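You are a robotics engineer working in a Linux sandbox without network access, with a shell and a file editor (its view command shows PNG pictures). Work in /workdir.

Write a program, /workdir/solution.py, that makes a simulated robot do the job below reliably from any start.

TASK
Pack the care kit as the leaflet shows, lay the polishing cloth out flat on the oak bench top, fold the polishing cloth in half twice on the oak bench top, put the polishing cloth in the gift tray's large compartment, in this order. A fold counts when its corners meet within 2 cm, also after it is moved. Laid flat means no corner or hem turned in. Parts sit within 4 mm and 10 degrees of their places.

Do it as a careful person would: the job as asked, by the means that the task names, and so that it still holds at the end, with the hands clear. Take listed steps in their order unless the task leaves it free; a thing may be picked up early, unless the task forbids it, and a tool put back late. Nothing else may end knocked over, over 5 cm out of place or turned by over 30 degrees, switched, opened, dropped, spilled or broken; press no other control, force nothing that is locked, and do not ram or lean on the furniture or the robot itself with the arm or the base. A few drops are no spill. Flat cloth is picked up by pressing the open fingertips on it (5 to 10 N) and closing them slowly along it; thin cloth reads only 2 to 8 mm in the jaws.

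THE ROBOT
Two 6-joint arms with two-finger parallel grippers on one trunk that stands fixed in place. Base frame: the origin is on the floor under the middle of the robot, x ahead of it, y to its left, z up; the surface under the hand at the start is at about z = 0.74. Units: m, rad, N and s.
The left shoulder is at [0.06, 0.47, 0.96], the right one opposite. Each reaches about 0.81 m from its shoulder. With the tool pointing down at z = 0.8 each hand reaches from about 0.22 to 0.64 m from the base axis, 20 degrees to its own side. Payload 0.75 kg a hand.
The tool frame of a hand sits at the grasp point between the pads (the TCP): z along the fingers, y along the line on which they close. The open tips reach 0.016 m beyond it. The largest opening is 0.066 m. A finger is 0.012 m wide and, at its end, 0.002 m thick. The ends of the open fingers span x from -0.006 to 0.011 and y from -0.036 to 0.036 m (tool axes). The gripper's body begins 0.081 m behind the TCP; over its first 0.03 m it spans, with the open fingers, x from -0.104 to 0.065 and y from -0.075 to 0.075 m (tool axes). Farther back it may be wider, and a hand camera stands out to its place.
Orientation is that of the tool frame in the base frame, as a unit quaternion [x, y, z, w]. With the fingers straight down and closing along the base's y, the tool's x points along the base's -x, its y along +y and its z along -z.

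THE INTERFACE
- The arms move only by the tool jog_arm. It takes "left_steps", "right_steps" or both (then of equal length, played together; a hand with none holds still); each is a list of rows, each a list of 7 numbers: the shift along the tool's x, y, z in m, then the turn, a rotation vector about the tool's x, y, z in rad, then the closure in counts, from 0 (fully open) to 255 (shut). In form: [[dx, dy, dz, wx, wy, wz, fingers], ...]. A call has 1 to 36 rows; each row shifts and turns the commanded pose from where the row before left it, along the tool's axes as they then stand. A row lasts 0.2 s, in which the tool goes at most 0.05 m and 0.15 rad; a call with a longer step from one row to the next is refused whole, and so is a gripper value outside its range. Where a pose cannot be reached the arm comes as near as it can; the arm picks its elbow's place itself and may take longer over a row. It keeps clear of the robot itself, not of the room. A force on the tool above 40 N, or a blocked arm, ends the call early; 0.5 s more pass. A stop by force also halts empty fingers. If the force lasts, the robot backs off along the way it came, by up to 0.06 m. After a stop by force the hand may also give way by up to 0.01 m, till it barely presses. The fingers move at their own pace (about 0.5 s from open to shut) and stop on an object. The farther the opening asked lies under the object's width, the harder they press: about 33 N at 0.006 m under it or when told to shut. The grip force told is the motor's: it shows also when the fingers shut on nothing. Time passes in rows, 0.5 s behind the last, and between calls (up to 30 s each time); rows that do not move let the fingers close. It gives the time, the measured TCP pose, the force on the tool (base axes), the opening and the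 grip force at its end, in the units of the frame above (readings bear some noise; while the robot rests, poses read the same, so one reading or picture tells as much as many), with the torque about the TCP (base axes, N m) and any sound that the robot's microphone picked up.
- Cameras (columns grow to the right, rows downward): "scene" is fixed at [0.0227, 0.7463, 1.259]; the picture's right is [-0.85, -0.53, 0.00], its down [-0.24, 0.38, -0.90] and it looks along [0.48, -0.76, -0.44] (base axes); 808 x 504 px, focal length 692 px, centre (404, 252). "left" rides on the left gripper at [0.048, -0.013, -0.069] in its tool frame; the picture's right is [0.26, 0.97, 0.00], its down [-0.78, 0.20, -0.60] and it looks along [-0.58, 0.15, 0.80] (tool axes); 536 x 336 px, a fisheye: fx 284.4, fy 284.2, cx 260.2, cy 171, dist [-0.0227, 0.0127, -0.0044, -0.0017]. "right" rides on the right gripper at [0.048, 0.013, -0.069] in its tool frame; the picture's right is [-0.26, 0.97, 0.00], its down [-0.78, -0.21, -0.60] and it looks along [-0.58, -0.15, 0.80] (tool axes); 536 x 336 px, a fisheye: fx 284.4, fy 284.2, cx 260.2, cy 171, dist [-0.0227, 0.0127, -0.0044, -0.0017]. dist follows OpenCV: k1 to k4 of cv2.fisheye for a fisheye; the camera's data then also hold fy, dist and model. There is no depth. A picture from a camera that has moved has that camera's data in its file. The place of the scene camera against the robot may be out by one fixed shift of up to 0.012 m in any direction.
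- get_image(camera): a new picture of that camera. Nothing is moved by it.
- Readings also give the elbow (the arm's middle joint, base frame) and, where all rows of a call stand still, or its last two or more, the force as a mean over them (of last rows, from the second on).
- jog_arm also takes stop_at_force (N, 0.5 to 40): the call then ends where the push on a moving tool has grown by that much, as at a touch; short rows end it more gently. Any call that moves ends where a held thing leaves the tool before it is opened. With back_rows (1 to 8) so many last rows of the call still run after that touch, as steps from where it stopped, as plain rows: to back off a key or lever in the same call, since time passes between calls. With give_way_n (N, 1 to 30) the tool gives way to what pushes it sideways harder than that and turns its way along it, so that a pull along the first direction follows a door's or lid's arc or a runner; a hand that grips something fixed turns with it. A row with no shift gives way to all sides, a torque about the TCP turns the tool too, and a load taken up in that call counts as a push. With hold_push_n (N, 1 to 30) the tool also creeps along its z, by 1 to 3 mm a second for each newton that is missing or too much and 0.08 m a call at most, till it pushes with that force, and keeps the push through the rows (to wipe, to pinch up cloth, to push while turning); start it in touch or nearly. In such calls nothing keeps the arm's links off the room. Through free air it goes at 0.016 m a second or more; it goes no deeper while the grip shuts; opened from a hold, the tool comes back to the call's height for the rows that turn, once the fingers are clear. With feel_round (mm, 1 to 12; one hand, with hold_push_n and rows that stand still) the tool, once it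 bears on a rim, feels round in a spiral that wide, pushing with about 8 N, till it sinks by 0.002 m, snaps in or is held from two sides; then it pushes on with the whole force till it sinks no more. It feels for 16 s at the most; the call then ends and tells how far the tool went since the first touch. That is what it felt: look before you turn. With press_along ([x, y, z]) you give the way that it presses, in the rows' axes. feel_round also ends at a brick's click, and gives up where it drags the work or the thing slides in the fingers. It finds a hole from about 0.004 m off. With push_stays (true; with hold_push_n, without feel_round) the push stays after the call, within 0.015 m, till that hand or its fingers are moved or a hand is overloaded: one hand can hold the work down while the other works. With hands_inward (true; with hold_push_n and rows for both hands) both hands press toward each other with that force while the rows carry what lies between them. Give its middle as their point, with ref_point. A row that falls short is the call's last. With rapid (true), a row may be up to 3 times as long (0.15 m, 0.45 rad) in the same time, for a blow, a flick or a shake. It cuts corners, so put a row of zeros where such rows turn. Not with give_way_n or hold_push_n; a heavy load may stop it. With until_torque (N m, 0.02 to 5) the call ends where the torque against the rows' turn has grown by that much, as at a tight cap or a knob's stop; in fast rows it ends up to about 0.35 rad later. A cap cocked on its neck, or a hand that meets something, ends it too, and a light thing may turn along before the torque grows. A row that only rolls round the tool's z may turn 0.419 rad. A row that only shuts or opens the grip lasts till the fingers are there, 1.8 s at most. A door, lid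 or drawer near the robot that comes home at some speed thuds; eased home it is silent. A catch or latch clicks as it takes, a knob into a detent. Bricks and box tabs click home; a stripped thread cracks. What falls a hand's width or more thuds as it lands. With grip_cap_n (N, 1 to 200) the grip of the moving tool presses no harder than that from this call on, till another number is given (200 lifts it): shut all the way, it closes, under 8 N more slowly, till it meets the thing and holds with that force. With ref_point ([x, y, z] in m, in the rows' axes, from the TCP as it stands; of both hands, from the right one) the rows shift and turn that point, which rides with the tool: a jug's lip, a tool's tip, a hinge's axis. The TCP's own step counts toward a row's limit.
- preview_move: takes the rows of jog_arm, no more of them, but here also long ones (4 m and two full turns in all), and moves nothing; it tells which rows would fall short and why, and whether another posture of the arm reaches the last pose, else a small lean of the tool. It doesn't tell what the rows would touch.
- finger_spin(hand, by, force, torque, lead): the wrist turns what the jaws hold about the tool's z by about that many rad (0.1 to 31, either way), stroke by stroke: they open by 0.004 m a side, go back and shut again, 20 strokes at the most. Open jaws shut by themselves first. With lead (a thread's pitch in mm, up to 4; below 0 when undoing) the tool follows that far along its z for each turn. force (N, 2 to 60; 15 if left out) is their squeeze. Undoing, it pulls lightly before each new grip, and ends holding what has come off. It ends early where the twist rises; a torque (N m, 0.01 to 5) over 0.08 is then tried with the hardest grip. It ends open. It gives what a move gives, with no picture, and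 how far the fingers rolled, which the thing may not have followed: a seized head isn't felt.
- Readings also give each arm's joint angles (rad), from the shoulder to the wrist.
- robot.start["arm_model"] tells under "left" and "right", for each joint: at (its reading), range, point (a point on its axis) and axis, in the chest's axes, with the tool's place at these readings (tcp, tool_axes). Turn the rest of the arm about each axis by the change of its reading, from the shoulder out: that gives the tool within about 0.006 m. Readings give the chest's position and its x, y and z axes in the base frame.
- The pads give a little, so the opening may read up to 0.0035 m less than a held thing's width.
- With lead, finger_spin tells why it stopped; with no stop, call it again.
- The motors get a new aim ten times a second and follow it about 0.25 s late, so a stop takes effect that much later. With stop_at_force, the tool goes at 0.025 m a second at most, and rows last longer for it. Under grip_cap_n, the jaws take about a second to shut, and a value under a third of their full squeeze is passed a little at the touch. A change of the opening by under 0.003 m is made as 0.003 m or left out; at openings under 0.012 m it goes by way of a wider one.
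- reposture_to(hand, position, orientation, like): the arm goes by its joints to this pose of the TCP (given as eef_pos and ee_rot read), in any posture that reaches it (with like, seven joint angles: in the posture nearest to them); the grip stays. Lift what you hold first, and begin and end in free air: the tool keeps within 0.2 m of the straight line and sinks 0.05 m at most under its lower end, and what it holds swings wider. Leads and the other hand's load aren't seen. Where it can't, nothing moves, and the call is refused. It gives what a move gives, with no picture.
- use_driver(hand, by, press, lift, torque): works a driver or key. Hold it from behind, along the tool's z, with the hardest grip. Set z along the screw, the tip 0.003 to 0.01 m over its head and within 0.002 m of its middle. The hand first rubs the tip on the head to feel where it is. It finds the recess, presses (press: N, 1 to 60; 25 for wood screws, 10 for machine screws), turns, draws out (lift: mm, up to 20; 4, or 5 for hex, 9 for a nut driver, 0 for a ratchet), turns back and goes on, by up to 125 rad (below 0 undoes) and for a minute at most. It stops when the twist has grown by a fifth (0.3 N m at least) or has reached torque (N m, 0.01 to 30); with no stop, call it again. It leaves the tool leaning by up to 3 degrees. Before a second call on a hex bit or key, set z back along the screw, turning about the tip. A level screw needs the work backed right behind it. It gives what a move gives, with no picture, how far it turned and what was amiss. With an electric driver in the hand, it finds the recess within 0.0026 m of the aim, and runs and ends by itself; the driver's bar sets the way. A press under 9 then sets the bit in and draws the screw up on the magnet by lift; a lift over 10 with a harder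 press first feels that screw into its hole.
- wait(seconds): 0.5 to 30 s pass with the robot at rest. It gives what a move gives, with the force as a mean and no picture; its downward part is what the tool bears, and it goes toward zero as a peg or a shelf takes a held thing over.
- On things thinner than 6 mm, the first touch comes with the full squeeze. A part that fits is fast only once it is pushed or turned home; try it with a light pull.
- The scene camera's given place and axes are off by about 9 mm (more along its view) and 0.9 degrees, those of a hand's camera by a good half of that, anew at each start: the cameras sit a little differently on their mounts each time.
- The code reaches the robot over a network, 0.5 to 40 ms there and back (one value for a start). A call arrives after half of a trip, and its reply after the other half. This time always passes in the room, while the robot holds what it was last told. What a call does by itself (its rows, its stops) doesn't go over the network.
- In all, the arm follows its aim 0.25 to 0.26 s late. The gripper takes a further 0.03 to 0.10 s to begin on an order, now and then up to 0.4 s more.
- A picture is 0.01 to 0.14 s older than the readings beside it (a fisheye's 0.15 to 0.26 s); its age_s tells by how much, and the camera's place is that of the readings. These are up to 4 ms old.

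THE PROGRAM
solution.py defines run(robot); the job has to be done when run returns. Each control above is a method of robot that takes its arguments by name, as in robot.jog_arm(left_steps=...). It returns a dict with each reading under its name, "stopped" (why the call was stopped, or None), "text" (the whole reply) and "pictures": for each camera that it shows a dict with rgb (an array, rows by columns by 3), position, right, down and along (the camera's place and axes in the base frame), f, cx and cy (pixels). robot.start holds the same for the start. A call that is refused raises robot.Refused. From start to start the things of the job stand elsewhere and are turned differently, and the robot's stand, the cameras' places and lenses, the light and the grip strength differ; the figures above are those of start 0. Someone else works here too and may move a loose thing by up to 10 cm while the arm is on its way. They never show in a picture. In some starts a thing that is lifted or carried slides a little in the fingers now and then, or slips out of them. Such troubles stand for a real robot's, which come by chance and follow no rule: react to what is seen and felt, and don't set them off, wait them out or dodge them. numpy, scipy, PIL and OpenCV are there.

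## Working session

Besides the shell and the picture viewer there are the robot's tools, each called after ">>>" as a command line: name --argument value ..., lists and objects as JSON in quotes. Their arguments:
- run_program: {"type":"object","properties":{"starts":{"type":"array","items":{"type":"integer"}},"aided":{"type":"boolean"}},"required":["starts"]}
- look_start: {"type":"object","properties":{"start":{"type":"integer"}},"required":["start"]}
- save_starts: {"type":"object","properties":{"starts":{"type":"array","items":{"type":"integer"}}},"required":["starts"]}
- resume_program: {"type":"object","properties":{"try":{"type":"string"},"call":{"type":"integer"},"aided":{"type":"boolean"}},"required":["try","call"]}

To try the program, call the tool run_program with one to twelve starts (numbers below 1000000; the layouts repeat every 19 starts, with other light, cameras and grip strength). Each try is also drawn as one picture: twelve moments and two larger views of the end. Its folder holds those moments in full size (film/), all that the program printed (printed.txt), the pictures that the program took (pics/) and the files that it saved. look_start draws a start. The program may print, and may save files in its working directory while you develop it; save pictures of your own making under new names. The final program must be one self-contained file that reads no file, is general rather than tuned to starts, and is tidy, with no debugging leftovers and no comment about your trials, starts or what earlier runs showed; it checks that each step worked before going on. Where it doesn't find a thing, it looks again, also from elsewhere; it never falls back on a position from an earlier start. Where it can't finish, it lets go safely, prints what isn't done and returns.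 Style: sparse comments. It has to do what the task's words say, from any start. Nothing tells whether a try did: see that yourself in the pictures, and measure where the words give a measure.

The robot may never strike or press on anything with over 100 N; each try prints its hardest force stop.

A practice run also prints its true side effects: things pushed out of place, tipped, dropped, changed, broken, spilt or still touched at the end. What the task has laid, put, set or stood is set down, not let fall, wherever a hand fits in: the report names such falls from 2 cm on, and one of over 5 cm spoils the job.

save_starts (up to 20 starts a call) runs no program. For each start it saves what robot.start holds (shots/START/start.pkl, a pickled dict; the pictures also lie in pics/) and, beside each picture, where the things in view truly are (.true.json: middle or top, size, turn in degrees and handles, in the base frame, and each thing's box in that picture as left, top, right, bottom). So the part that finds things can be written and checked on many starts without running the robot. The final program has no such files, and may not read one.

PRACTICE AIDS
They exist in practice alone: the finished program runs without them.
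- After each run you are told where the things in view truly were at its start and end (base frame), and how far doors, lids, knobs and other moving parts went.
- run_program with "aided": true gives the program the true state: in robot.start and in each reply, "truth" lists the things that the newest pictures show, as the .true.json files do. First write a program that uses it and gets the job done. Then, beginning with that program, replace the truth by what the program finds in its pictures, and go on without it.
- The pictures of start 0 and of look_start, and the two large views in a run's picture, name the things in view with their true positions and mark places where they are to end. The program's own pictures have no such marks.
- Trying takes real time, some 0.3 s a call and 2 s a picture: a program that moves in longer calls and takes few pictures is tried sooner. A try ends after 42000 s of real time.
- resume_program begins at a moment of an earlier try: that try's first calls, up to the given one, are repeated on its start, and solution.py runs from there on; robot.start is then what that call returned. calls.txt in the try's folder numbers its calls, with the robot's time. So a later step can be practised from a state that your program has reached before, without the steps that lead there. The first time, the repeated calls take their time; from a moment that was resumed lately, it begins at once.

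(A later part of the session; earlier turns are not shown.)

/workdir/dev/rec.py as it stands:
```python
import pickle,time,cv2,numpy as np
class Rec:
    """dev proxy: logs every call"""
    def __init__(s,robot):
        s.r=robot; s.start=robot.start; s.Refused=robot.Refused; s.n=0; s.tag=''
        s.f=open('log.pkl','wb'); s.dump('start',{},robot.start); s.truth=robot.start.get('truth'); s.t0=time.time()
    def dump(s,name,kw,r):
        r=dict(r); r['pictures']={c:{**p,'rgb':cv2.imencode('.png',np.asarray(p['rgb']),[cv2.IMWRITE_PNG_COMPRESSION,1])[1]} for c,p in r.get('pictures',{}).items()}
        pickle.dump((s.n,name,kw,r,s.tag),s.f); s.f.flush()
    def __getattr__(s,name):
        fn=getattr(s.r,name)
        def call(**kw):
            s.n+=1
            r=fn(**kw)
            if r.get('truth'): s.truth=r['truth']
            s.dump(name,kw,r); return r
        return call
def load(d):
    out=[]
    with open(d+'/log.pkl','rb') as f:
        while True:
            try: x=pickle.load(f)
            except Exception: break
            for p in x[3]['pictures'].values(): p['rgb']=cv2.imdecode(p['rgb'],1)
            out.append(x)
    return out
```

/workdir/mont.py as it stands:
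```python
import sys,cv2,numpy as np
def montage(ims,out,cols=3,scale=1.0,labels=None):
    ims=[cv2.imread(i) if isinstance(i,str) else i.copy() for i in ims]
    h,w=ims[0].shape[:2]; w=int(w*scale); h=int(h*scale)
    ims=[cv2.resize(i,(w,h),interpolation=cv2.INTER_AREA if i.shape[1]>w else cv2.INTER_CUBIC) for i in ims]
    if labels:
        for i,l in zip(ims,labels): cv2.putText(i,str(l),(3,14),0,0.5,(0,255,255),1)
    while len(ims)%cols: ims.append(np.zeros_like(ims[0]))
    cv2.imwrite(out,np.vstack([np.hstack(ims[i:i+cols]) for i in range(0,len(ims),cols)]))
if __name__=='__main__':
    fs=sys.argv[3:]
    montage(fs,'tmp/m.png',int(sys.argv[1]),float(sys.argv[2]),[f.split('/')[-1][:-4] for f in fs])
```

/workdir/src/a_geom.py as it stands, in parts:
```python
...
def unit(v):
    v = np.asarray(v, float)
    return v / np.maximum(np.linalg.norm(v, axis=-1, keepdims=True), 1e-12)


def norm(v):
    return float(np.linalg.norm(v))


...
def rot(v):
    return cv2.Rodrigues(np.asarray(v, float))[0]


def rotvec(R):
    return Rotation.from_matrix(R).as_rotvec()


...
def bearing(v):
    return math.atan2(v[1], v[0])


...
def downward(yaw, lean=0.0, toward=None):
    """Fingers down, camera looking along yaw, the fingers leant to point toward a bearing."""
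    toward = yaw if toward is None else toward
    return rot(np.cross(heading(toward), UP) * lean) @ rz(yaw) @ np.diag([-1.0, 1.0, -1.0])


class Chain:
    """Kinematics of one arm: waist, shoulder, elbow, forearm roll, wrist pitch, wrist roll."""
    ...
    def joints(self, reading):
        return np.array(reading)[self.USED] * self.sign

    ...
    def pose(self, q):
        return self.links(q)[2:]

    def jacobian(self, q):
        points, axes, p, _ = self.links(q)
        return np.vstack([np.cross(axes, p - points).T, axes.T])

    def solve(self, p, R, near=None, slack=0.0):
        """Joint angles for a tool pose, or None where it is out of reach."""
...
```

```bash
cd /workdir; cat > dev/lag.py <<'E'
import sys; sys.path[:0]=['/workdir/src','/workdir/dev']
from a_geom import *
from rec import load
np.set_printoptions(precision=4,suppress=True,linewidth=200)
for d in ['runs/004_start9','runs/004_start3']:
    L=load(d); st=L[0][3]
    for s in('left','right'):
        ch=Chain(st['arm_model'][s],np.array(st['chest position']))
        prev=ch.joints(st[s+'_joint angles']); D=[];C=[];Q=[];T=[]
        for n,name,kw,r,tag in L:
            if name=='jog_arm' and tag and tag[0]==s:
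                q=ch.joints(r[s+'_joint angles']); D.append(q-prev); C.append(ch.pose(tag[1])); Q.append(q); prev=q
                T.append(ch.jacobian(q).T@np.r_[r[s+'_ft_force'],r[s+'_ft_torque']])
                if r['stopped']: print(r['stopped'])
                for k in r:
                    if 'short' in k: print(k,r[k])
        D,Q,T=map(np.array,(D,Q,T))
        def err(x):
            return np.array([q-ch.solve(rot(x[3:6])@(p-C[0][0])+C[0][0]+x[:3],rot(x[3:6])@R,q,-0.002) for q,(p,R) in zip(Q,C)])
        def res(x): return (err(x)-T*x[6:12]).ravel()
        x=least_squares(res,np.zeros(12)).x
        print(d,s,x, res(x).reshape(-1,6).std(0))
        E=err(x)
        if d.endswith('9') and s=='left': print(np.c_[D.round(2),(E*1000).round(0),T.round(2)])
        for j in range(6):
            m=np.abs(D[:,j])>0.004
            A=np.c_[np.ones(m.sum()),-np.sign(D[m,j])]; y=np.linalg.lstsq(A,E[m,j],rcond=None)[0]
            print('  ',j,y,np.std(A@y-E[m,j]).round(4),end='')
        print()
E
python3 dev/lag.py
```

```text
runs/004_start9 left [-0.0006  0.0001 -0.0031  0.0034  0.0066 -0.0004 -0.0001 -0.0042  0.0014 -0.0017 -0.0008  0.0289] [0.003  0.0165 0.0044 0.0053 0.0043 0.0046]
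[[ -0.06   0.32  -0.33   0.    -0.01  -0.06   2.   -17.     9.     0.    -1.     1.    -0.02   2.12   5.41  -0.1    3.68   0.  ]
 [ -0.06   0.08  -0.19   0.     0.1   -0.06   1.   -18.     7.     3.     2.     1.     0.15   2.7    5.95   0.1    4.24   0.02]
 [  0.04  -0.01   0.18   0.    -0.14   0.04  -5.    28.   -11.     4.     8.    -7.     0.02  -1.16  -5.61  -0.15  -4.2   -0.05]
 [ -0.3   -0.39   0.36   0.34  -0.04   0.36  -1.    24.   -14.     5.     7.    -4.    -0.81  -0.03  -4.41   0.24  -3.39  -0.06]
 [  0.37  -0.09   0.17  -0.41  -0.24  -0.23   0.    14.    -1.     5.    -0.     7.     0.21  -0.24  -4.85   0.07  -3.09   0.1 ]
 [  0.11   0.01   0.05  -0.43  -0.23  -0.26   0.   -21.    -8.     1.    10.     3.    -0.    -2.57  -2.45  -0.32  -0.41   0.1 ]
 [  0.05   0.1    0.2   -0.22  -0.22   1.26  -0.   -18.    -7.    -1.     9.     3.    -0.25  -2.67  -2.27  -0.38  -0.11   0.08]
 [ -0.23   0.19  -0.46   0.83   0.37  -1.14   2.   -16.     4.    -2.    -1.    -1.     0.69   1.41   4.87  -0.1    2.84  -0.03]
 [  0.47  -0.28   0.41  -0.86   0.04   0.57  -1.    16.    -4.    -3.    -4.     1.     1.47   0.4   -3.75  -0.53  -2.95   0.02]
 [ -0.37  -0.58   0.35   0.67  -0.12   0.4    3.    -1.    -6.    -1.     7.    -2.     0.77  -0.01  -3.26   0.13  -1.84  -0.08]
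 [  0.63   0.71  -0.76  -0.41   0.57   1.27   3.   -14.    10.   -11.    -2.     5.    -1.29   1.14   4.61   0.82   2.66  -0.06]
 [ -0.7    0.38  -0.5    0.47  -0.09  -2.79  -1.   -13.     4.     1.     5.     0.     0.07   1.77   4.77  -0.04   3.95   0.01]
 [ -0.1   -0.11   0.43   0.31  -0.35   1.5    1.    21.    -3.     1.     4.    -0.    -0.32   0.62  -3.35   0.21  -2.87  -0.04]
 [  0.39  -0.21   0.04  -0.56   0.2    0.94  -4.    20.    -3.    -2.     0.     1.     0.41   0.09  -3.96  -0.23  -3.02  -0.  ]
 [  0.22  -0.11   0.34  -0.4   -0.08   0.14  -2.    16.    -8.    -1.     9.    -0.     1.91   0.33  -3.97  -0.38  -2.67   0.04]
 [ -0.52   0.09  -0.42   0.54   0.02  -2.4    2.   -20.    10.    -5.    -1.     6.    -0.09   1.24   4.74   0.13   3.01  -0.03]
 [  0.08   0.26  -0.42  -0.04   0.21  -0.48   0.   -18.     9.     0.     1.     5.    -1.22   2.31   5.65   0.11   4.29   0.05]
 [ -0.49  -0.01   0.34   0.72  -0.2   -0.52  -0.    21.    -2.     6.     9.     1.    -1.94  -0.25  -4.87   0.35  -3.83   0.02]
 [  0.29  -0.37   0.44  -0.26  -0.1    2.25  -6.    14.    -4.     6.     3.   -10.    -0.95  -0.15  -4.27   0.27  -2.65   0.02]
 [  0.04   0.31  -0.56  -0.23   0.29  -0.74  -2.   -16.     1.     4.     3.     3.     0.16   2.22   5.5    0.02   3.53   0.06]
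 [  0.11  -0.18   0.33  -0.22  -0.26   0.01  -2.    18.    -2.     8.     4.    -4.     0.41  -0.12  -4.65  -0.07  -3.21   0.03]
 [ -0.09   0.39  -0.77   0.16   0.46  -1.08   3.   -23.    19.    -4.   -11.     4.     0.54   3.45   6.14   0.18   5.     0.05]
 [  0.82  -1.     1.33  -0.01  -0.25   1.72   8.     4.     0.   -15.     3.    13.    -0.03  -0.07  -3.75   0.02  -2.04  -0.02]]
   0 [0.0001 0.001 ] 0.0028   1 [-0.0008  0.017 ] 0.0058   2 [0.0015 0.0067] 0.0044   3 [-0.0003 -0.0005] 0.0055   4 [0.002  0.0035] 0.0036   5 [0.0011 0.0015] 0.0045
runs/004_start9 right [-0.0002  0.0001 -0.0009 -0.005   0.0024 -0.0038  0.0004 -0.0004  0.0009 -0.0066 -0.      0.035 ] [0.0042 0.0188 0.0079 0.006  0.0068 0.0066]
   0 [0.0002 0.0001] 0.0043   1 [0.003  0.0178] 0.0062   2 [0.002  0.0025] 0.0083   3 [ 0.0001 -0.001 ] 0.0063   4 [0.0017 0.0044] 0.0052   5 [-0.0028  0.0013] 0.0067
runs/004_start3 left [-0.      0.0025 -0.0127  0.0295  0.0071  0.0002 -0.0004 -0.0045  0.0015  0.0044 -0.0005  0.0627] [0.0034 0.0166 0.0043 0.0054 0.0038 0.0054]
   0 [0.0001 0.0008] 0.0033   1 [-0.001   0.0179] 0.0056   2 [0.0035 0.0081] 0.0039   3 [ 0.0001 -0.0014] 0.0057   4 [0.0023 0.0028] 0.0032   5 [0.0011 0.0019] 0.006
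runs/004_start3 right [ 0.0009 -0.0002  0.0005 -0.009  -0.0013 -0.0007  0.0009  0.0011  0.0006  0.0077 -0.0001  0.0638] [0.0037 0.0207 0.0079 0.0056 0.0053 0.0063]
   0 [0.0002 0.0013] 0.0036   1 [0.0039 0.0194] 0.0069   2 [0.0014 0.0027] 0.008   3 [ 0.0002 -0.0019] 0.0059   4 [0.0013 0.0017] 0.0051   5 [-0.0018  0.0022] 0.0066
```

```bash
cd /workdir; cat > src/b_view.py <<'E'


class Lens:
    """Maps between pixels and directions in a camera's axes."""

    def __init__(self, picture):
        self.f = np.array([picture["f"], picture.get("fy", picture["f"])], float)
        self.centre = np.array([picture["cx"], picture["cy"]], float)
        self.dist = np.array(picture["dist"], float) if picture.get("model") == "fisheye" else None
        self.shape = np.shape(picture["rgb"])[:2]
        self.grid = self.rays(np.dstack(np.meshgrid(np.arange(self.shape[1]), np.arange(self.shape[0]))))

    def stretch(self, theta):
        t, k = np.minimum(theta, 1.3) ** 2, self.dist
        return 1 + t * (k[0] + t * (k[1] + t * (k[2] + t * k[3])))

    def pixels(self, points):
        if self.dist is None:
            return points[..., :2] / np.maximum(points[..., 2:], 1e-3) * self.f + self.centre
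        r = np.maximum(np.hypot(points[..., 0], points[..., 1]), 1e-9)
        theta = np.arctan2(r, points[..., 2])
        return points[..., :2] * (theta * self.stretch(theta) / r)[..., None] * self.f + self.centre

    def rays(self, pixels):
        m = (np.asarray(pixels, float) - self.centre) / self.f
        r = np.maximum(np.linalg.norm(m, axis=-1, keepdims=True), 1e-9)
        theta = np.arctan(r) if self.dist is None else r
        if self.dist is not None:
            for _ in range(6):
                theta = r / self.stretch(theta)
        return np.concatenate([m / r * np.sin(theta), np.cos(theta)], -1)
E
cat > build.py <<'E'
import glob
src=''.join(open(f).read() for f in sorted(glob.glob('/workdir/src/[a-z]_*.py')))
open('/workdir/dev/kit.py','w').write(src)
E
python3 build.py; cat > dev/o1.py <<'E'
import sys; sys.path[:0]=['/workdir/dev','/workdir']
from kit import *
from rec import load
from mont import montage
L=load('runs/004_start9')
pics=[r['pictures'][kw['camera']] for n,name,kw,r,tag in L if name=='get_image']
lens=Lens(pics[0])
X,Y=np.meshgrid(np.arange(0.75,0.2,-0.001),np.arange(0.45,-0.25,-0.001),indexing='ij')
P=np.dstack([X,Y,X*0+0.74])
out=[]
for i in (1,3,5,23,25,29):
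    p=pics[i]; R=np.c_[p['right'],p['down'],p['along']]
    uv=lens.pixels((P-p['position'])@R).astype(np.float32)
    o=cv2.remap(p['rgb'],uv,None,1)[...,::-1].copy()
    cv2.rectangle(o,(450-195,750-557),(450+25,750-303),(0,255,0),1)
    out.append(o)
montage(out,'tmp/m.png',3,0.75)
cv2.imwrite('tmp/a.png',cv2.resize(pics[7]['rgb'][...,::-1],None,fx=2.5,fy=2.5,interpolation=2))
E
python3 dev/o1.py
```

```text
(no output)
```

View /workdir/tmp/m.png

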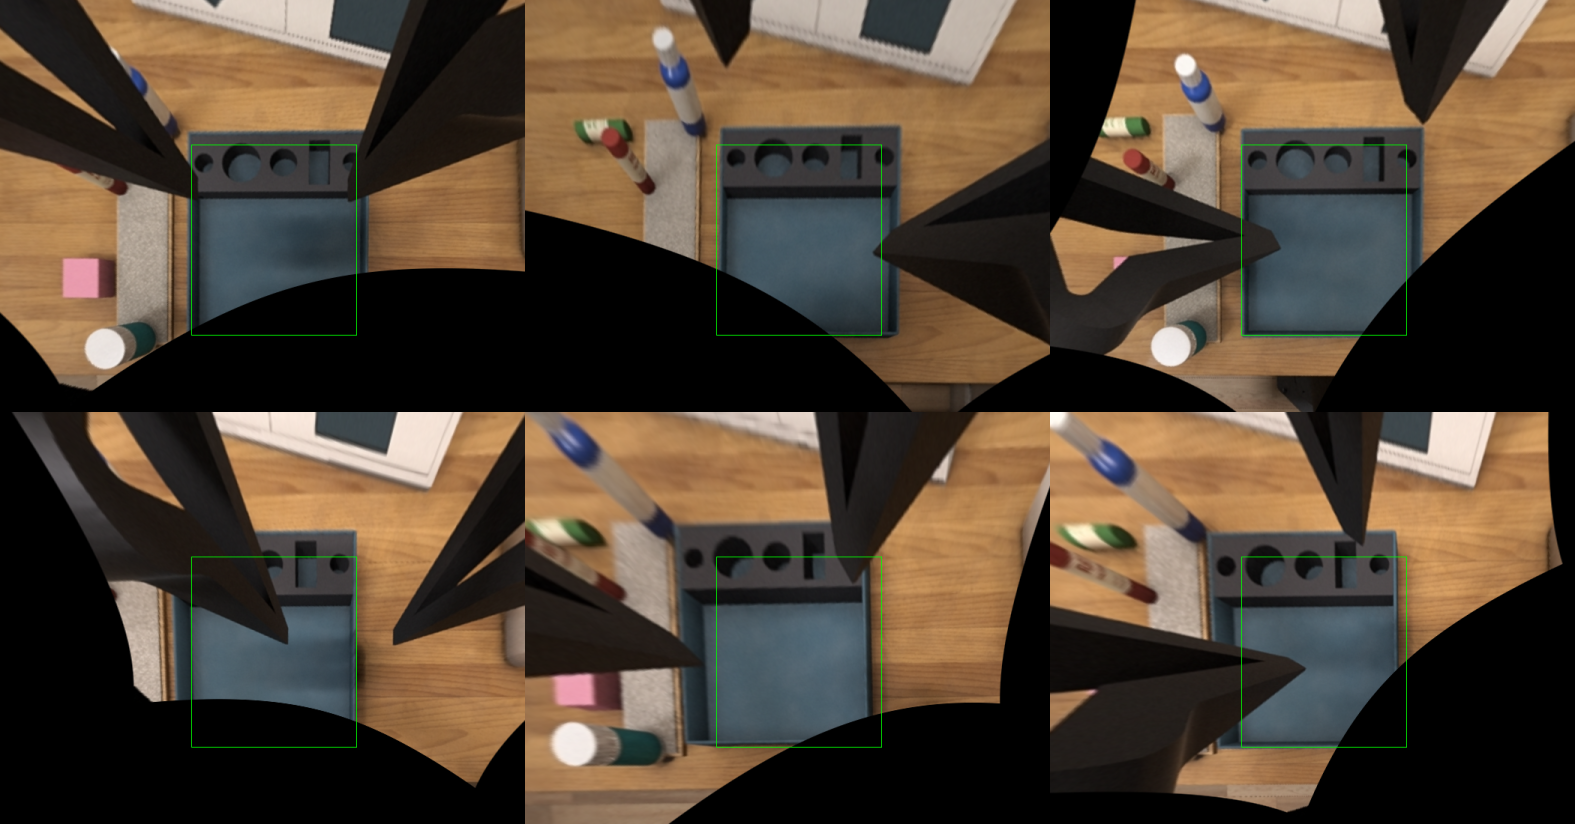

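View /workdir/tmp/a.png

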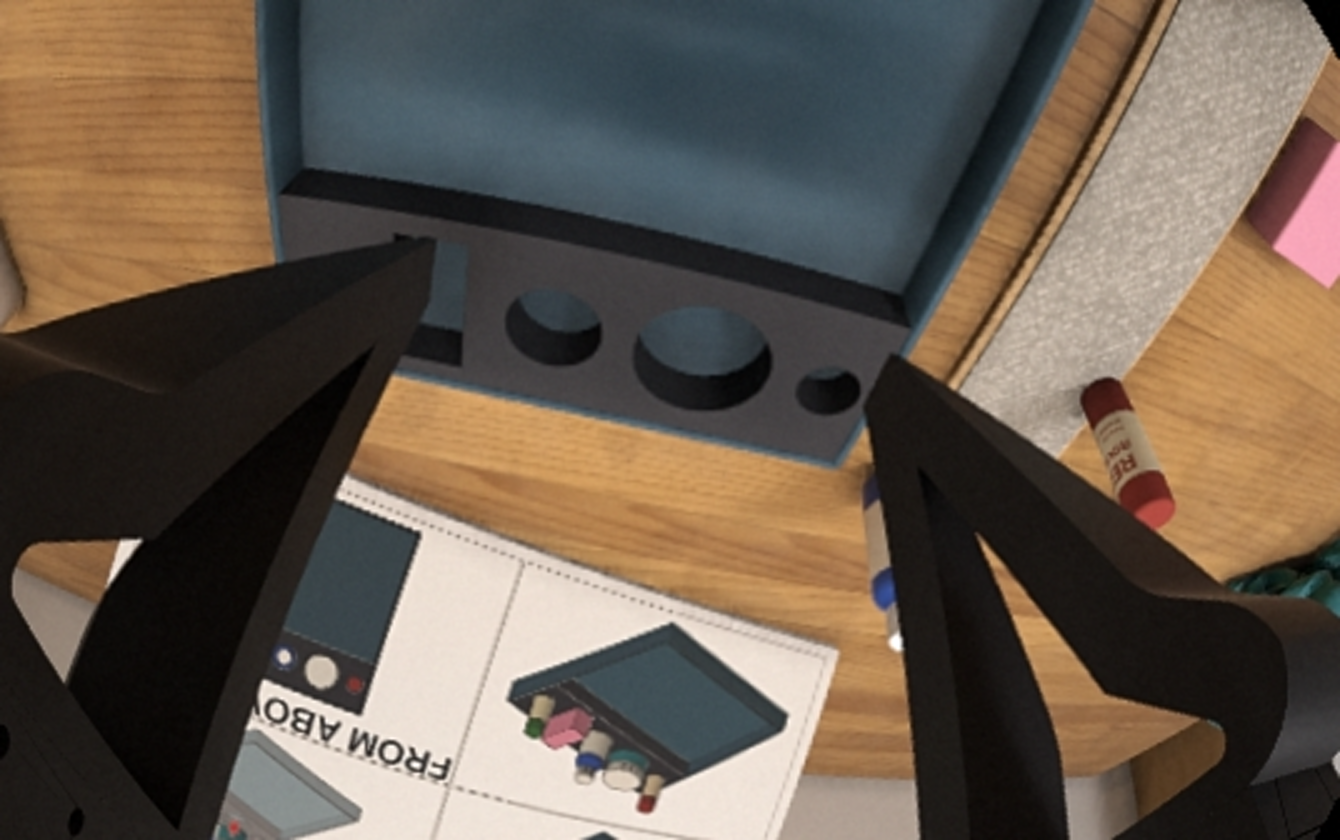

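```bash
cd /workdir; cat > src/c_arm.py <<'E'


class Trouble(Exception):
    """A step cannot go on as planned."""


class Arm:
    """One arm, commanded in calibrated tool poses with its joints' friction compensated."""
    LAG = np.array([0.0015, 0.017, 0.007, 0.002, 0.0035, 0.002])

    def __init__(self, rig, side):
        start = rig.robot.start
        self.rig, self.side = rig, side
        self.chain = Chain(start["arm_model"][side], np.array(start["chest position"]))
        self.outward = math.copysign(1.0, self.chain.shoulder[1])
        self.read(start)
        self.command = self.chain.pose(self.q)
        self.goal = self.q.copy()
        self.lead = np.zeros(6)
        self.opening = OPEN
        self.offsets = np.zeros(6)

    def read(self, reply):
        self.q = self.chain.joints(reply[self.side + "_joint angles"])
        self.width = reply[self.side + "_width"]
        self.force = np.array(reply[self.side + "_ft_force"])

    def pose(self, q=None):
        return self.chain.pose((self.q if q is None else q) + self.offsets)

    def solve(self, p, R, near=None, slack=0.0):
        q = self.chain.solve(p, R, near, slack)
        return None if q is None else q - self.offsets

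    def row(self, q, opening):
        self.lead = np.clip(self.lead + 4 * (q - self.goal), -self.LAG, self.LAG)
        (p0, R0), (p1, R1) = self.command, self.chain.pose(q + self.lead)
        self.goal, self.command, self.opening = q, (p1, R1), opening
        return [*map(float, R0.T @ (p1 - p0)), *map(float, rotvec(R0.T @ R1)), round(255 * (1 - opening / OPEN))]


class Rig:
    def __init__(self, robot):
        self.robot = robot
        self.left, self.right = Arm(self, "left"), Arm(self, "right")

    def call(self, name, **options):
        reply = getattr(self.robot, name)(**options)
        self.left.read(reply)
        self.right.read(reply)
        return reply

    def move(self, targets, speed=0.15, opening=None, **options):
        starts = {a: a.pose(a.goal) for a in targets}
        n = max(max(norm(p - starts[a][0]) / (0.2 * speed), norm(rotvec(starts[a][1].T @ R)) / 0.1)
                for a, (p, R) in targets.items())
        n = max(1, math.ceil(n))
        rows = {}
        for a, (p, R) in targets.items():
            p0, R0 = starts[a]
            w, o0 = rotvec(R0.T @ R), a.opening
            rows[a.side + "_steps"] = []
            for t in np.arange(1, n + 1) / n:
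                q = a.solve(p0 + t * (p - p0), R0 @ rot(w * t), a.goal)
                if q is None:
                    raise Trouble("out of reach %s" % (p0 + t * (p - p0)))
                rows[a.side + "_steps"].append(a.row(q, o0 if opening is None else opening))
        for i in range(0, n, 36):
            reply = self.call("jog_arm", **{k: v[i:i + 36] for k, v in rows.items()}, **options)
        return reply

    def sync(self, arm):
        p, R = arm.command = arm.chain.pose(arm.goal + arm.lead)
        self.call("reposture_to", hand=arm.side, position=p.tolist(),
                  orientation=Rotation.from_matrix(R).as_quat().tolist())
E
python3 build.py; cat > solution.py <<'E'
import sys,time; sys.path[:0]=['/workdir/dev']
from kit import *
from rec import Rec
np.set_printoptions(precision=4,suppress=True,linewidth=200)
def run(robot):
    robot=Rec(robot); f=open('log.txt','w',buffering=1)
    rig=Rig(robot); A=rig.right; Lf=rig.left
    def cloth(): return [t for t in robot.truth if t['name']=='polishing cloth'][0]
    def show(tag,r=None):
        c=cloth()
        print(robot.n,round(time.time()-robot.t0),tag,A.pose()[0],A.pose(A.goal)[0],A.width,A.force,r and r['stopped'],c['own_corners'],c['lies_open'],file=f)
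    def pics(*cs):
        for c in cs: robot.get_image(camera=c)
    rig.sync(A); rig.sync(Lf)
    c=np.array(cloth()['own_corners'][1]); m=np.array(cloth()['centre'])
    d=unit(at(m-c,0)); g=c+d*0.032
    R=downward(bearing(d)+math.pi/2)
    rig.move({A:(at(g,0.86),R),Lf:(np.array([0.33,0.1,0.95]),downward(-1.4,0.75))},opening=0.04); show('above'); pics('right')
    r=rig.move({A:(at(g,0.768),R)},0.08); show('low',r); pics('right')
    r=rig.call('jog_arm',right_steps=[A.row(A.goal,0.04) for _ in range(8)],hold_push_n=5); show('push',r)
    r=rig.call('jog_arm',right_steps=[A.row(A.goal,o) for o in np.linspace(0.04,0,8)]+[A.row(A.goal,0)]*2,hold_push_n=5); show('closed',r); pics('right')
    r=rig.move({A:(at(g,0.9),R)},0.1); show('up',r); rig.sync(A); pics('scene')
    r=rig.move({A:(at(g,1.17),downward(0.3,0.5))},0.12); show('up',r); pics('scene')
    r=rig.move({A:(np.array([0.58,-0.16,1.17]),downward(0.3,0.7))},0.12); show('over',r); pics('scene','left','right')
    r=rig.move({A:(np.array([0.30,-0.16,0.80]),downward(0.3,0))},0.12); show('laid',r); pics('scene','left')
    r=rig.move({A:(np.array([0.28,-0.16,0.77]),downward(0.3,0))},0.1)
    r=rig.call('jog_arm',right_steps=[A.row(A.goal,0.04)])
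    r=rig.move({A:(np.array([0.33,-0.16,1.0]),downward(0.,0))},opening=OPEN);pics('scene','left','right'); show('done',r)
E
```

```text
(no output)
```

>>> run_program --starts '[0]' --aided true

```text
start 0: the program ran to its end; ended at 30 s after 27 calls; force stops 1, the hardest at 44 N; side effects: none; picture: runs/005_start0/film.png
truly, at the start (base frame, m): silver dip jar middle [0.445, 0.251, 0.772], turned 136.0 degrees; gem wash bottle middle [0.594, 0.18, 0.755], turned -173.0 degrees; rouge stick middle [0.316, 0.266, 0.78], turned 77.0 degrees; polish stick middle [0.387, 0.24, 0.78], turned 2.0 degrees; buffing block middle [0.367, 0.295, 0.771], turned 167.0 degrees; polishing cloth middle [0.572, -0.428, 0.759], its own corners [[0.676, -0.353, 0.781], [0.496, -0.334, 0.745], [0.464, -0.491, 0.745], [0.646, -0.5, 0.747]], 40% lying open; oak bench top top [0.645, 0.085, 0.74], turned -90.0 degrees; gift tray's large compartment top [0.396, 0.085, 0.745], turned -90.0 degrees; care goods board middle [0.44, 0.265, 0.744], turned -90.0 degrees; gift tray middle [0.43, 0.085, 0.753], turned -90.0 degrees; care kit leaflet middle [0.77, 0.198, 0.873], turned -87.0 degrees
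truly, at the end (base frame, m): silver dip jar middle [0.445, 0.251, 0.772], turned 136.0 degrees; gem wash bottle middle [0.594, 0.18, 0.755], turned -173.0 degrees; rouge stick middle [0.316, 0.266, 0.78], turned 77.0 degrees; polish stick middle [0.387, 0.24, 0.78], turned 2.0 degrees; buffing block middle [0.367, 0.295, 0.771], turned 167.0 degrees; polishing cloth middle [0.602, -0.435, 0.758], its own corners [[0.705, -0.36, 0.78], [0.526, -0.339, 0.745], [0.493, -0.507, 0.745], [0.676, -0.508, 0.746]], 42% lying open; oak bench top top [0.645, 0.085, 0.74], turned -90.0 degrees; gift tray's large compartment top [0.396, 0.085, 0.745], turned -90.0 degrees; gift tray middle [0.43, 0.085, 0.753], turned -90.0 degrees; care goods board middle [0.44, 0.265, 0.744], turned -90.0 degrees
```

```bash
cd /workdir; d=$(ls -d runs/* | tail -1); cat $d/log.txt; python3 mont.py 4 0.75 $(ls $d/pics/*.png | tail -n +4)
```

```text
3 3 above [ 0.5102 -0.3594  0.848 ] [ 0.5161 -0.3589  0.86  ] 0.04 [-12.   -2.    2.3] None [[0.676, -0.353, 0.781], [0.496, -0.334, 0.745], [0.464, -0.491, 0.745], [0.646, -0.5, 0.747]] 0.4
5 6 low [ 0.5253 -0.3555  0.8174] [ 0.5161 -0.3589  0.768 ] 0.0399 [-1.5 -0.5  0.7] stopped in row 6 (right hand): the force on the tool passed its limit at 44 N (the readings are from after the stop); the commanded pose is now the measured one [[0.692, -0.347, 0.781], [0.512, -0.329, 0.745], [0.481, -0.486, 0.745], [0.663, -0.494, 0.747]] 0.4
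7 8 push [ 0.5267 -0.3555  0.8174] [ 0.5161 -0.3589  0.768 ] 0.04 [-8.9 -1.8  9.3] None [[0.693, -0.347, 0.781], [0.513, -0.329, 0.745], [0.482, -0.485, 0.745], [0.664, -0.494, 0.747]] 0.4
8 14 closed [ 0.5287 -0.3537  0.8162] [ 0.5161 -0.3589  0.768 ] 0.0 [-4.   0.9 10. ] None [[0.707, -0.361, 0.78], [0.528, -0.338, 0.745], [0.494, -0.506, 0.745], [0.677, -0.508, 0.746]] 0.42
10 16 up [ 0.5198 -0.3576  0.9419] [ 0.5161 -0.3589  0.9   ] 0.0 [ 0.4  0.3 -7.2] None [[0.705, -0.36, 0.78], [0.526, -0.339, 0.745], [0.493, -0.507, 0.745], [0.676, -0.508, 0.746]] 0.42
13 19 up [ 0.5208 -0.3603  1.1562] [ 0.5161 -0.3589  1.17  ] 0.0 [ 0.4 -1.5 -6.2] None [[0.705, -0.36, 0.78], [0.526, -0.339, 0.745], [0.493, -0.507, 0.745], [0.676, -0.508, 0.746]] 0.42
15 20 over [ 0.5833 -0.1575  1.1533] [ 0.58 -0.16  1.17] 0.0 [-15.8 -12.3  -9.8] None [[0.705, -0.36, 0.78], [0.526, -0.339, 0.745], [0.493, -0.507, 0.745], [0.676, -0.508, 0.746]] 0.42
19 24 laid [ 0.2972 -0.1648  0.7913] [ 0.3  -0.16  0.8 ] 0.0 [1.9 1.5 5. ] None [[0.705, -0.36, 0.78], [0.526, -0.339, 0.745], [0.493, -0.507, 0.745], [0.676, -0.508, 0.746]] 0.42
27 30 done [ 0.3273 -0.1602  0.9881] [ 0.33 -0.16  1.  ] 0.066 [-0.5  0.5 -7. ] None [[0.705, -0.36, 0.78], [0.526, -0.339, 0.745], [0.493, -0.507, 0.745], [0.676, -0.508, 0.746]] 0.42
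```

View /workdir/tmp/m.png

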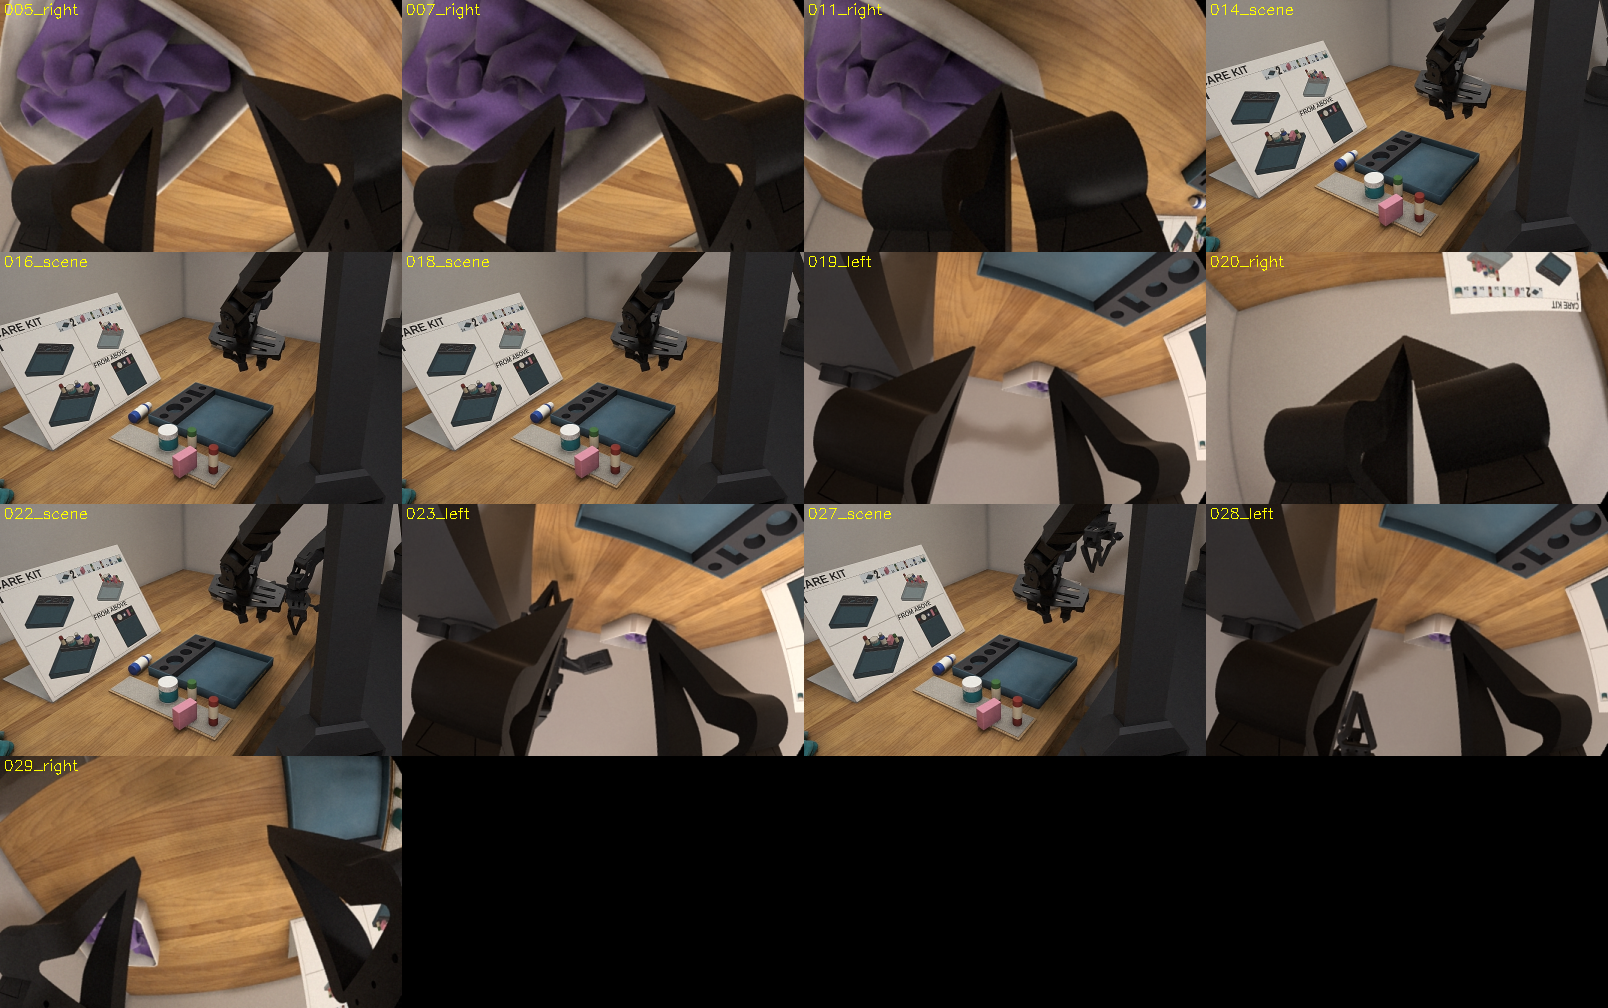

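```bash
cd /workdir; cat > dev/ba1.py <<'E'
import sys,pickle; sys.path[:0]=['/workdir/dev','/workdir']
from kit import *
from rec import load
from mont import montage
np.set_printoptions(precision=4,suppress=True,linewidth=200)
def shots(d):
    L=load(d); st=L[0][3]; out={'left':[],'right':[]}; last=st; prev=st
    for n,name,kw,r,tag in L:
        if 'left_eef_pos' in r: prev=last; last=r
        if name=='get_image' and kw['camera']!='scene':
            s=kw['camera']; ch=Chain(st['arm_model'][s],np.array([0,0,.96]))
            p=r['pictures'][s]; q=ch.joints(last[s+'_joint angles'])
            out[s].append(dict(rgb=p['rgb'],q=q,dq=q-ch.joints(prev[s+'_joint angles']),c=np.array(p['position']),R=Rotation.from_matrix(np.c_[p['right'],p['down'],p['along']]).as_matrix(),ch=ch,pic=p,w=last[s+'_width']))
    return out
def sil(c,T):
    hx,hy=0.127,0.11; P=[];D=[];N=[]
    for n,h,l in(((1,0),hx,hy),((-1,0),hx,hy),((0,1),hy,hx),((0,-1),hy,hx)):
        n=at(n,0); t=np.cross(UP,n)
        z=0.74 if (c-T)@n>h else 0.766
        for s in np.arange(-l+.006,l,0.008): P.append(at(T,z)+n*h+t*s); D.append(t); N.append(n)
    return map(np.array,(P,D,N))
def sample(im,uv): return cv2.remap(im,uv.astype(np.float32),None,cv2.INTER_CUBIC)
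def search(v,lens,c,R,T,rad):
    P,D,N=sil(c,T)
    uv=lens.pixels((P-c)@R); t=unit(lens.pixels((P+D*1e-3-c)@R)-uv); n=np.c_[-t[:,1],t[:,0]]
    n*=np.sign(((lens.pixels((P+N*1e-3-c)@R)-uv)*n).sum(1))[:,None]
    s=np.arange(-rad-4,rad+4.1,0.5)
    pr=sample(v['rgb'].astype(np.float32),uv[:,None]+n[:,None]*s[None,:,None])
    r=pr[...,0]; g=(r[:,10:-6]-r[:,6:-10]); ins=pr[:,3:-13]; out=pr[:,16:]
    ok=(ins[...,2]>ins[...,0]*0.93)&(ins.sum(-1)>60)&(out[...,0]>1.5*out[...,2])
    k=np.argmax(g*ok,1); i=np.arange(len(k)); good=(g*ok)[i,k]>25; good&=(k>0)&(k<g.shape[1]-1); k=np.clip(k,1,g.shape[1]-2)
    a,b,cc=g[i,k-1],g[i,k],g[i,k+1]; good&=(b>=a)&(b>=cc)
    off=s[8:-8][k]+0.25*(a-cc)/np.minimum(a-2*b+cc,-1e-3)
    good&=(uv>6).all(1)&(uv<[530,330]).all(1)
    return P[good],(uv+n*off[:,None])[good],n[good]
def cam(v,x):
    ch=v['ch']; p,R=ch.pose(v['q']); m=R.T@(v['c']-p); M=R.T@v['R']
    p,R=ch.pose(v['q']+x[:6])
    return p+R@(m+x[6:9]),R@rot(x[9:12])@M
if __name__=='__main__':
  T=np.array([0.43,0.085,0]); allv={}
  for d in('runs/004_start9','runs/004_start3'):
    S=shots(d)
    for s,V in S.items():
        lens=Lens(V[0]['pic']); x=np.zeros(12)
        for rad in(30,15,8,5):
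            obs=[search(v,lens,*cam(v,x),T,rad) for v in V]
            def res(x):
                o=[]
                for v,(P,uv,n) in zip(V,obs):
                    c,R=cam(v,x); o.append(((lens.pixels((P-c)@R)-uv)*n).sum(1))
                return np.concatenate(o+[x/np.r_[[.05]*6,[.005]*3,[.01]*3]*0.5])
            x=least_squares(res,x,loss='soft_l1',f_scale=1).x
        r=res(x); print(d,s,x,len(r),np.median(np.abs(r)),r.std())
        for v in V: v['cam']=cam(v,x)
        allv[d,s]=V
  pickle.dump(allv,open('tmp/ba1.pkl','wb'))
  X,Y=np.meshgrid(np.arange(0.58,0.46,-0.00025),np.arange(0.205,-0.035,-0.00025),indexing='ij')
  P=np.dstack([X,Y,X*0+0.766]); out=[]
  V=allv['runs/004_start9','left']
  for i in(1,5,7,9): c,R=V[i]['cam']; out.append(sample(V[i]['rgb'],lens.pixels((P-c)@R))[...,::-1])
  montage(out,'tmp/m.png',2,0.8)
E
python3 dev/ba1.py
```

```text
runs/004_start9 left [ 0.0067 -0.0083  0.0059  0.0047  0.0152  0.0025 -0.0011 -0.002   0.0015 -0.0046 -0.0004 -0.0055] 1351 0.41975911299638036 0.77599825833343
runs/004_start9 right [-0.0176 -0.0129  0.0131  0.03    0.0053 -0.0143  0.0041 -0.0023 -0.0042 -0.0031  0.0029 -0.0009] 1214 0.43989896293362196 0.7628257088819882
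runs/004_start3 left [ 0.0352  0.0061 -0.0058 -0.0875  0.0065  0.0157  0.0028  0.0029 -0.0061 -0.0066 -0.0028 -0.0044] 1301 0.36962996195496245 0.6209757641510852
runs/004_start3 right [ 0.0154 -0.0012  0.0023 -0.0514  0.002  -0.0107 -0.004  -0.0048  0.0073  0.0103  0.0077 -0.0034] 1138 0.39679376857498844 0.7059933682294957
```

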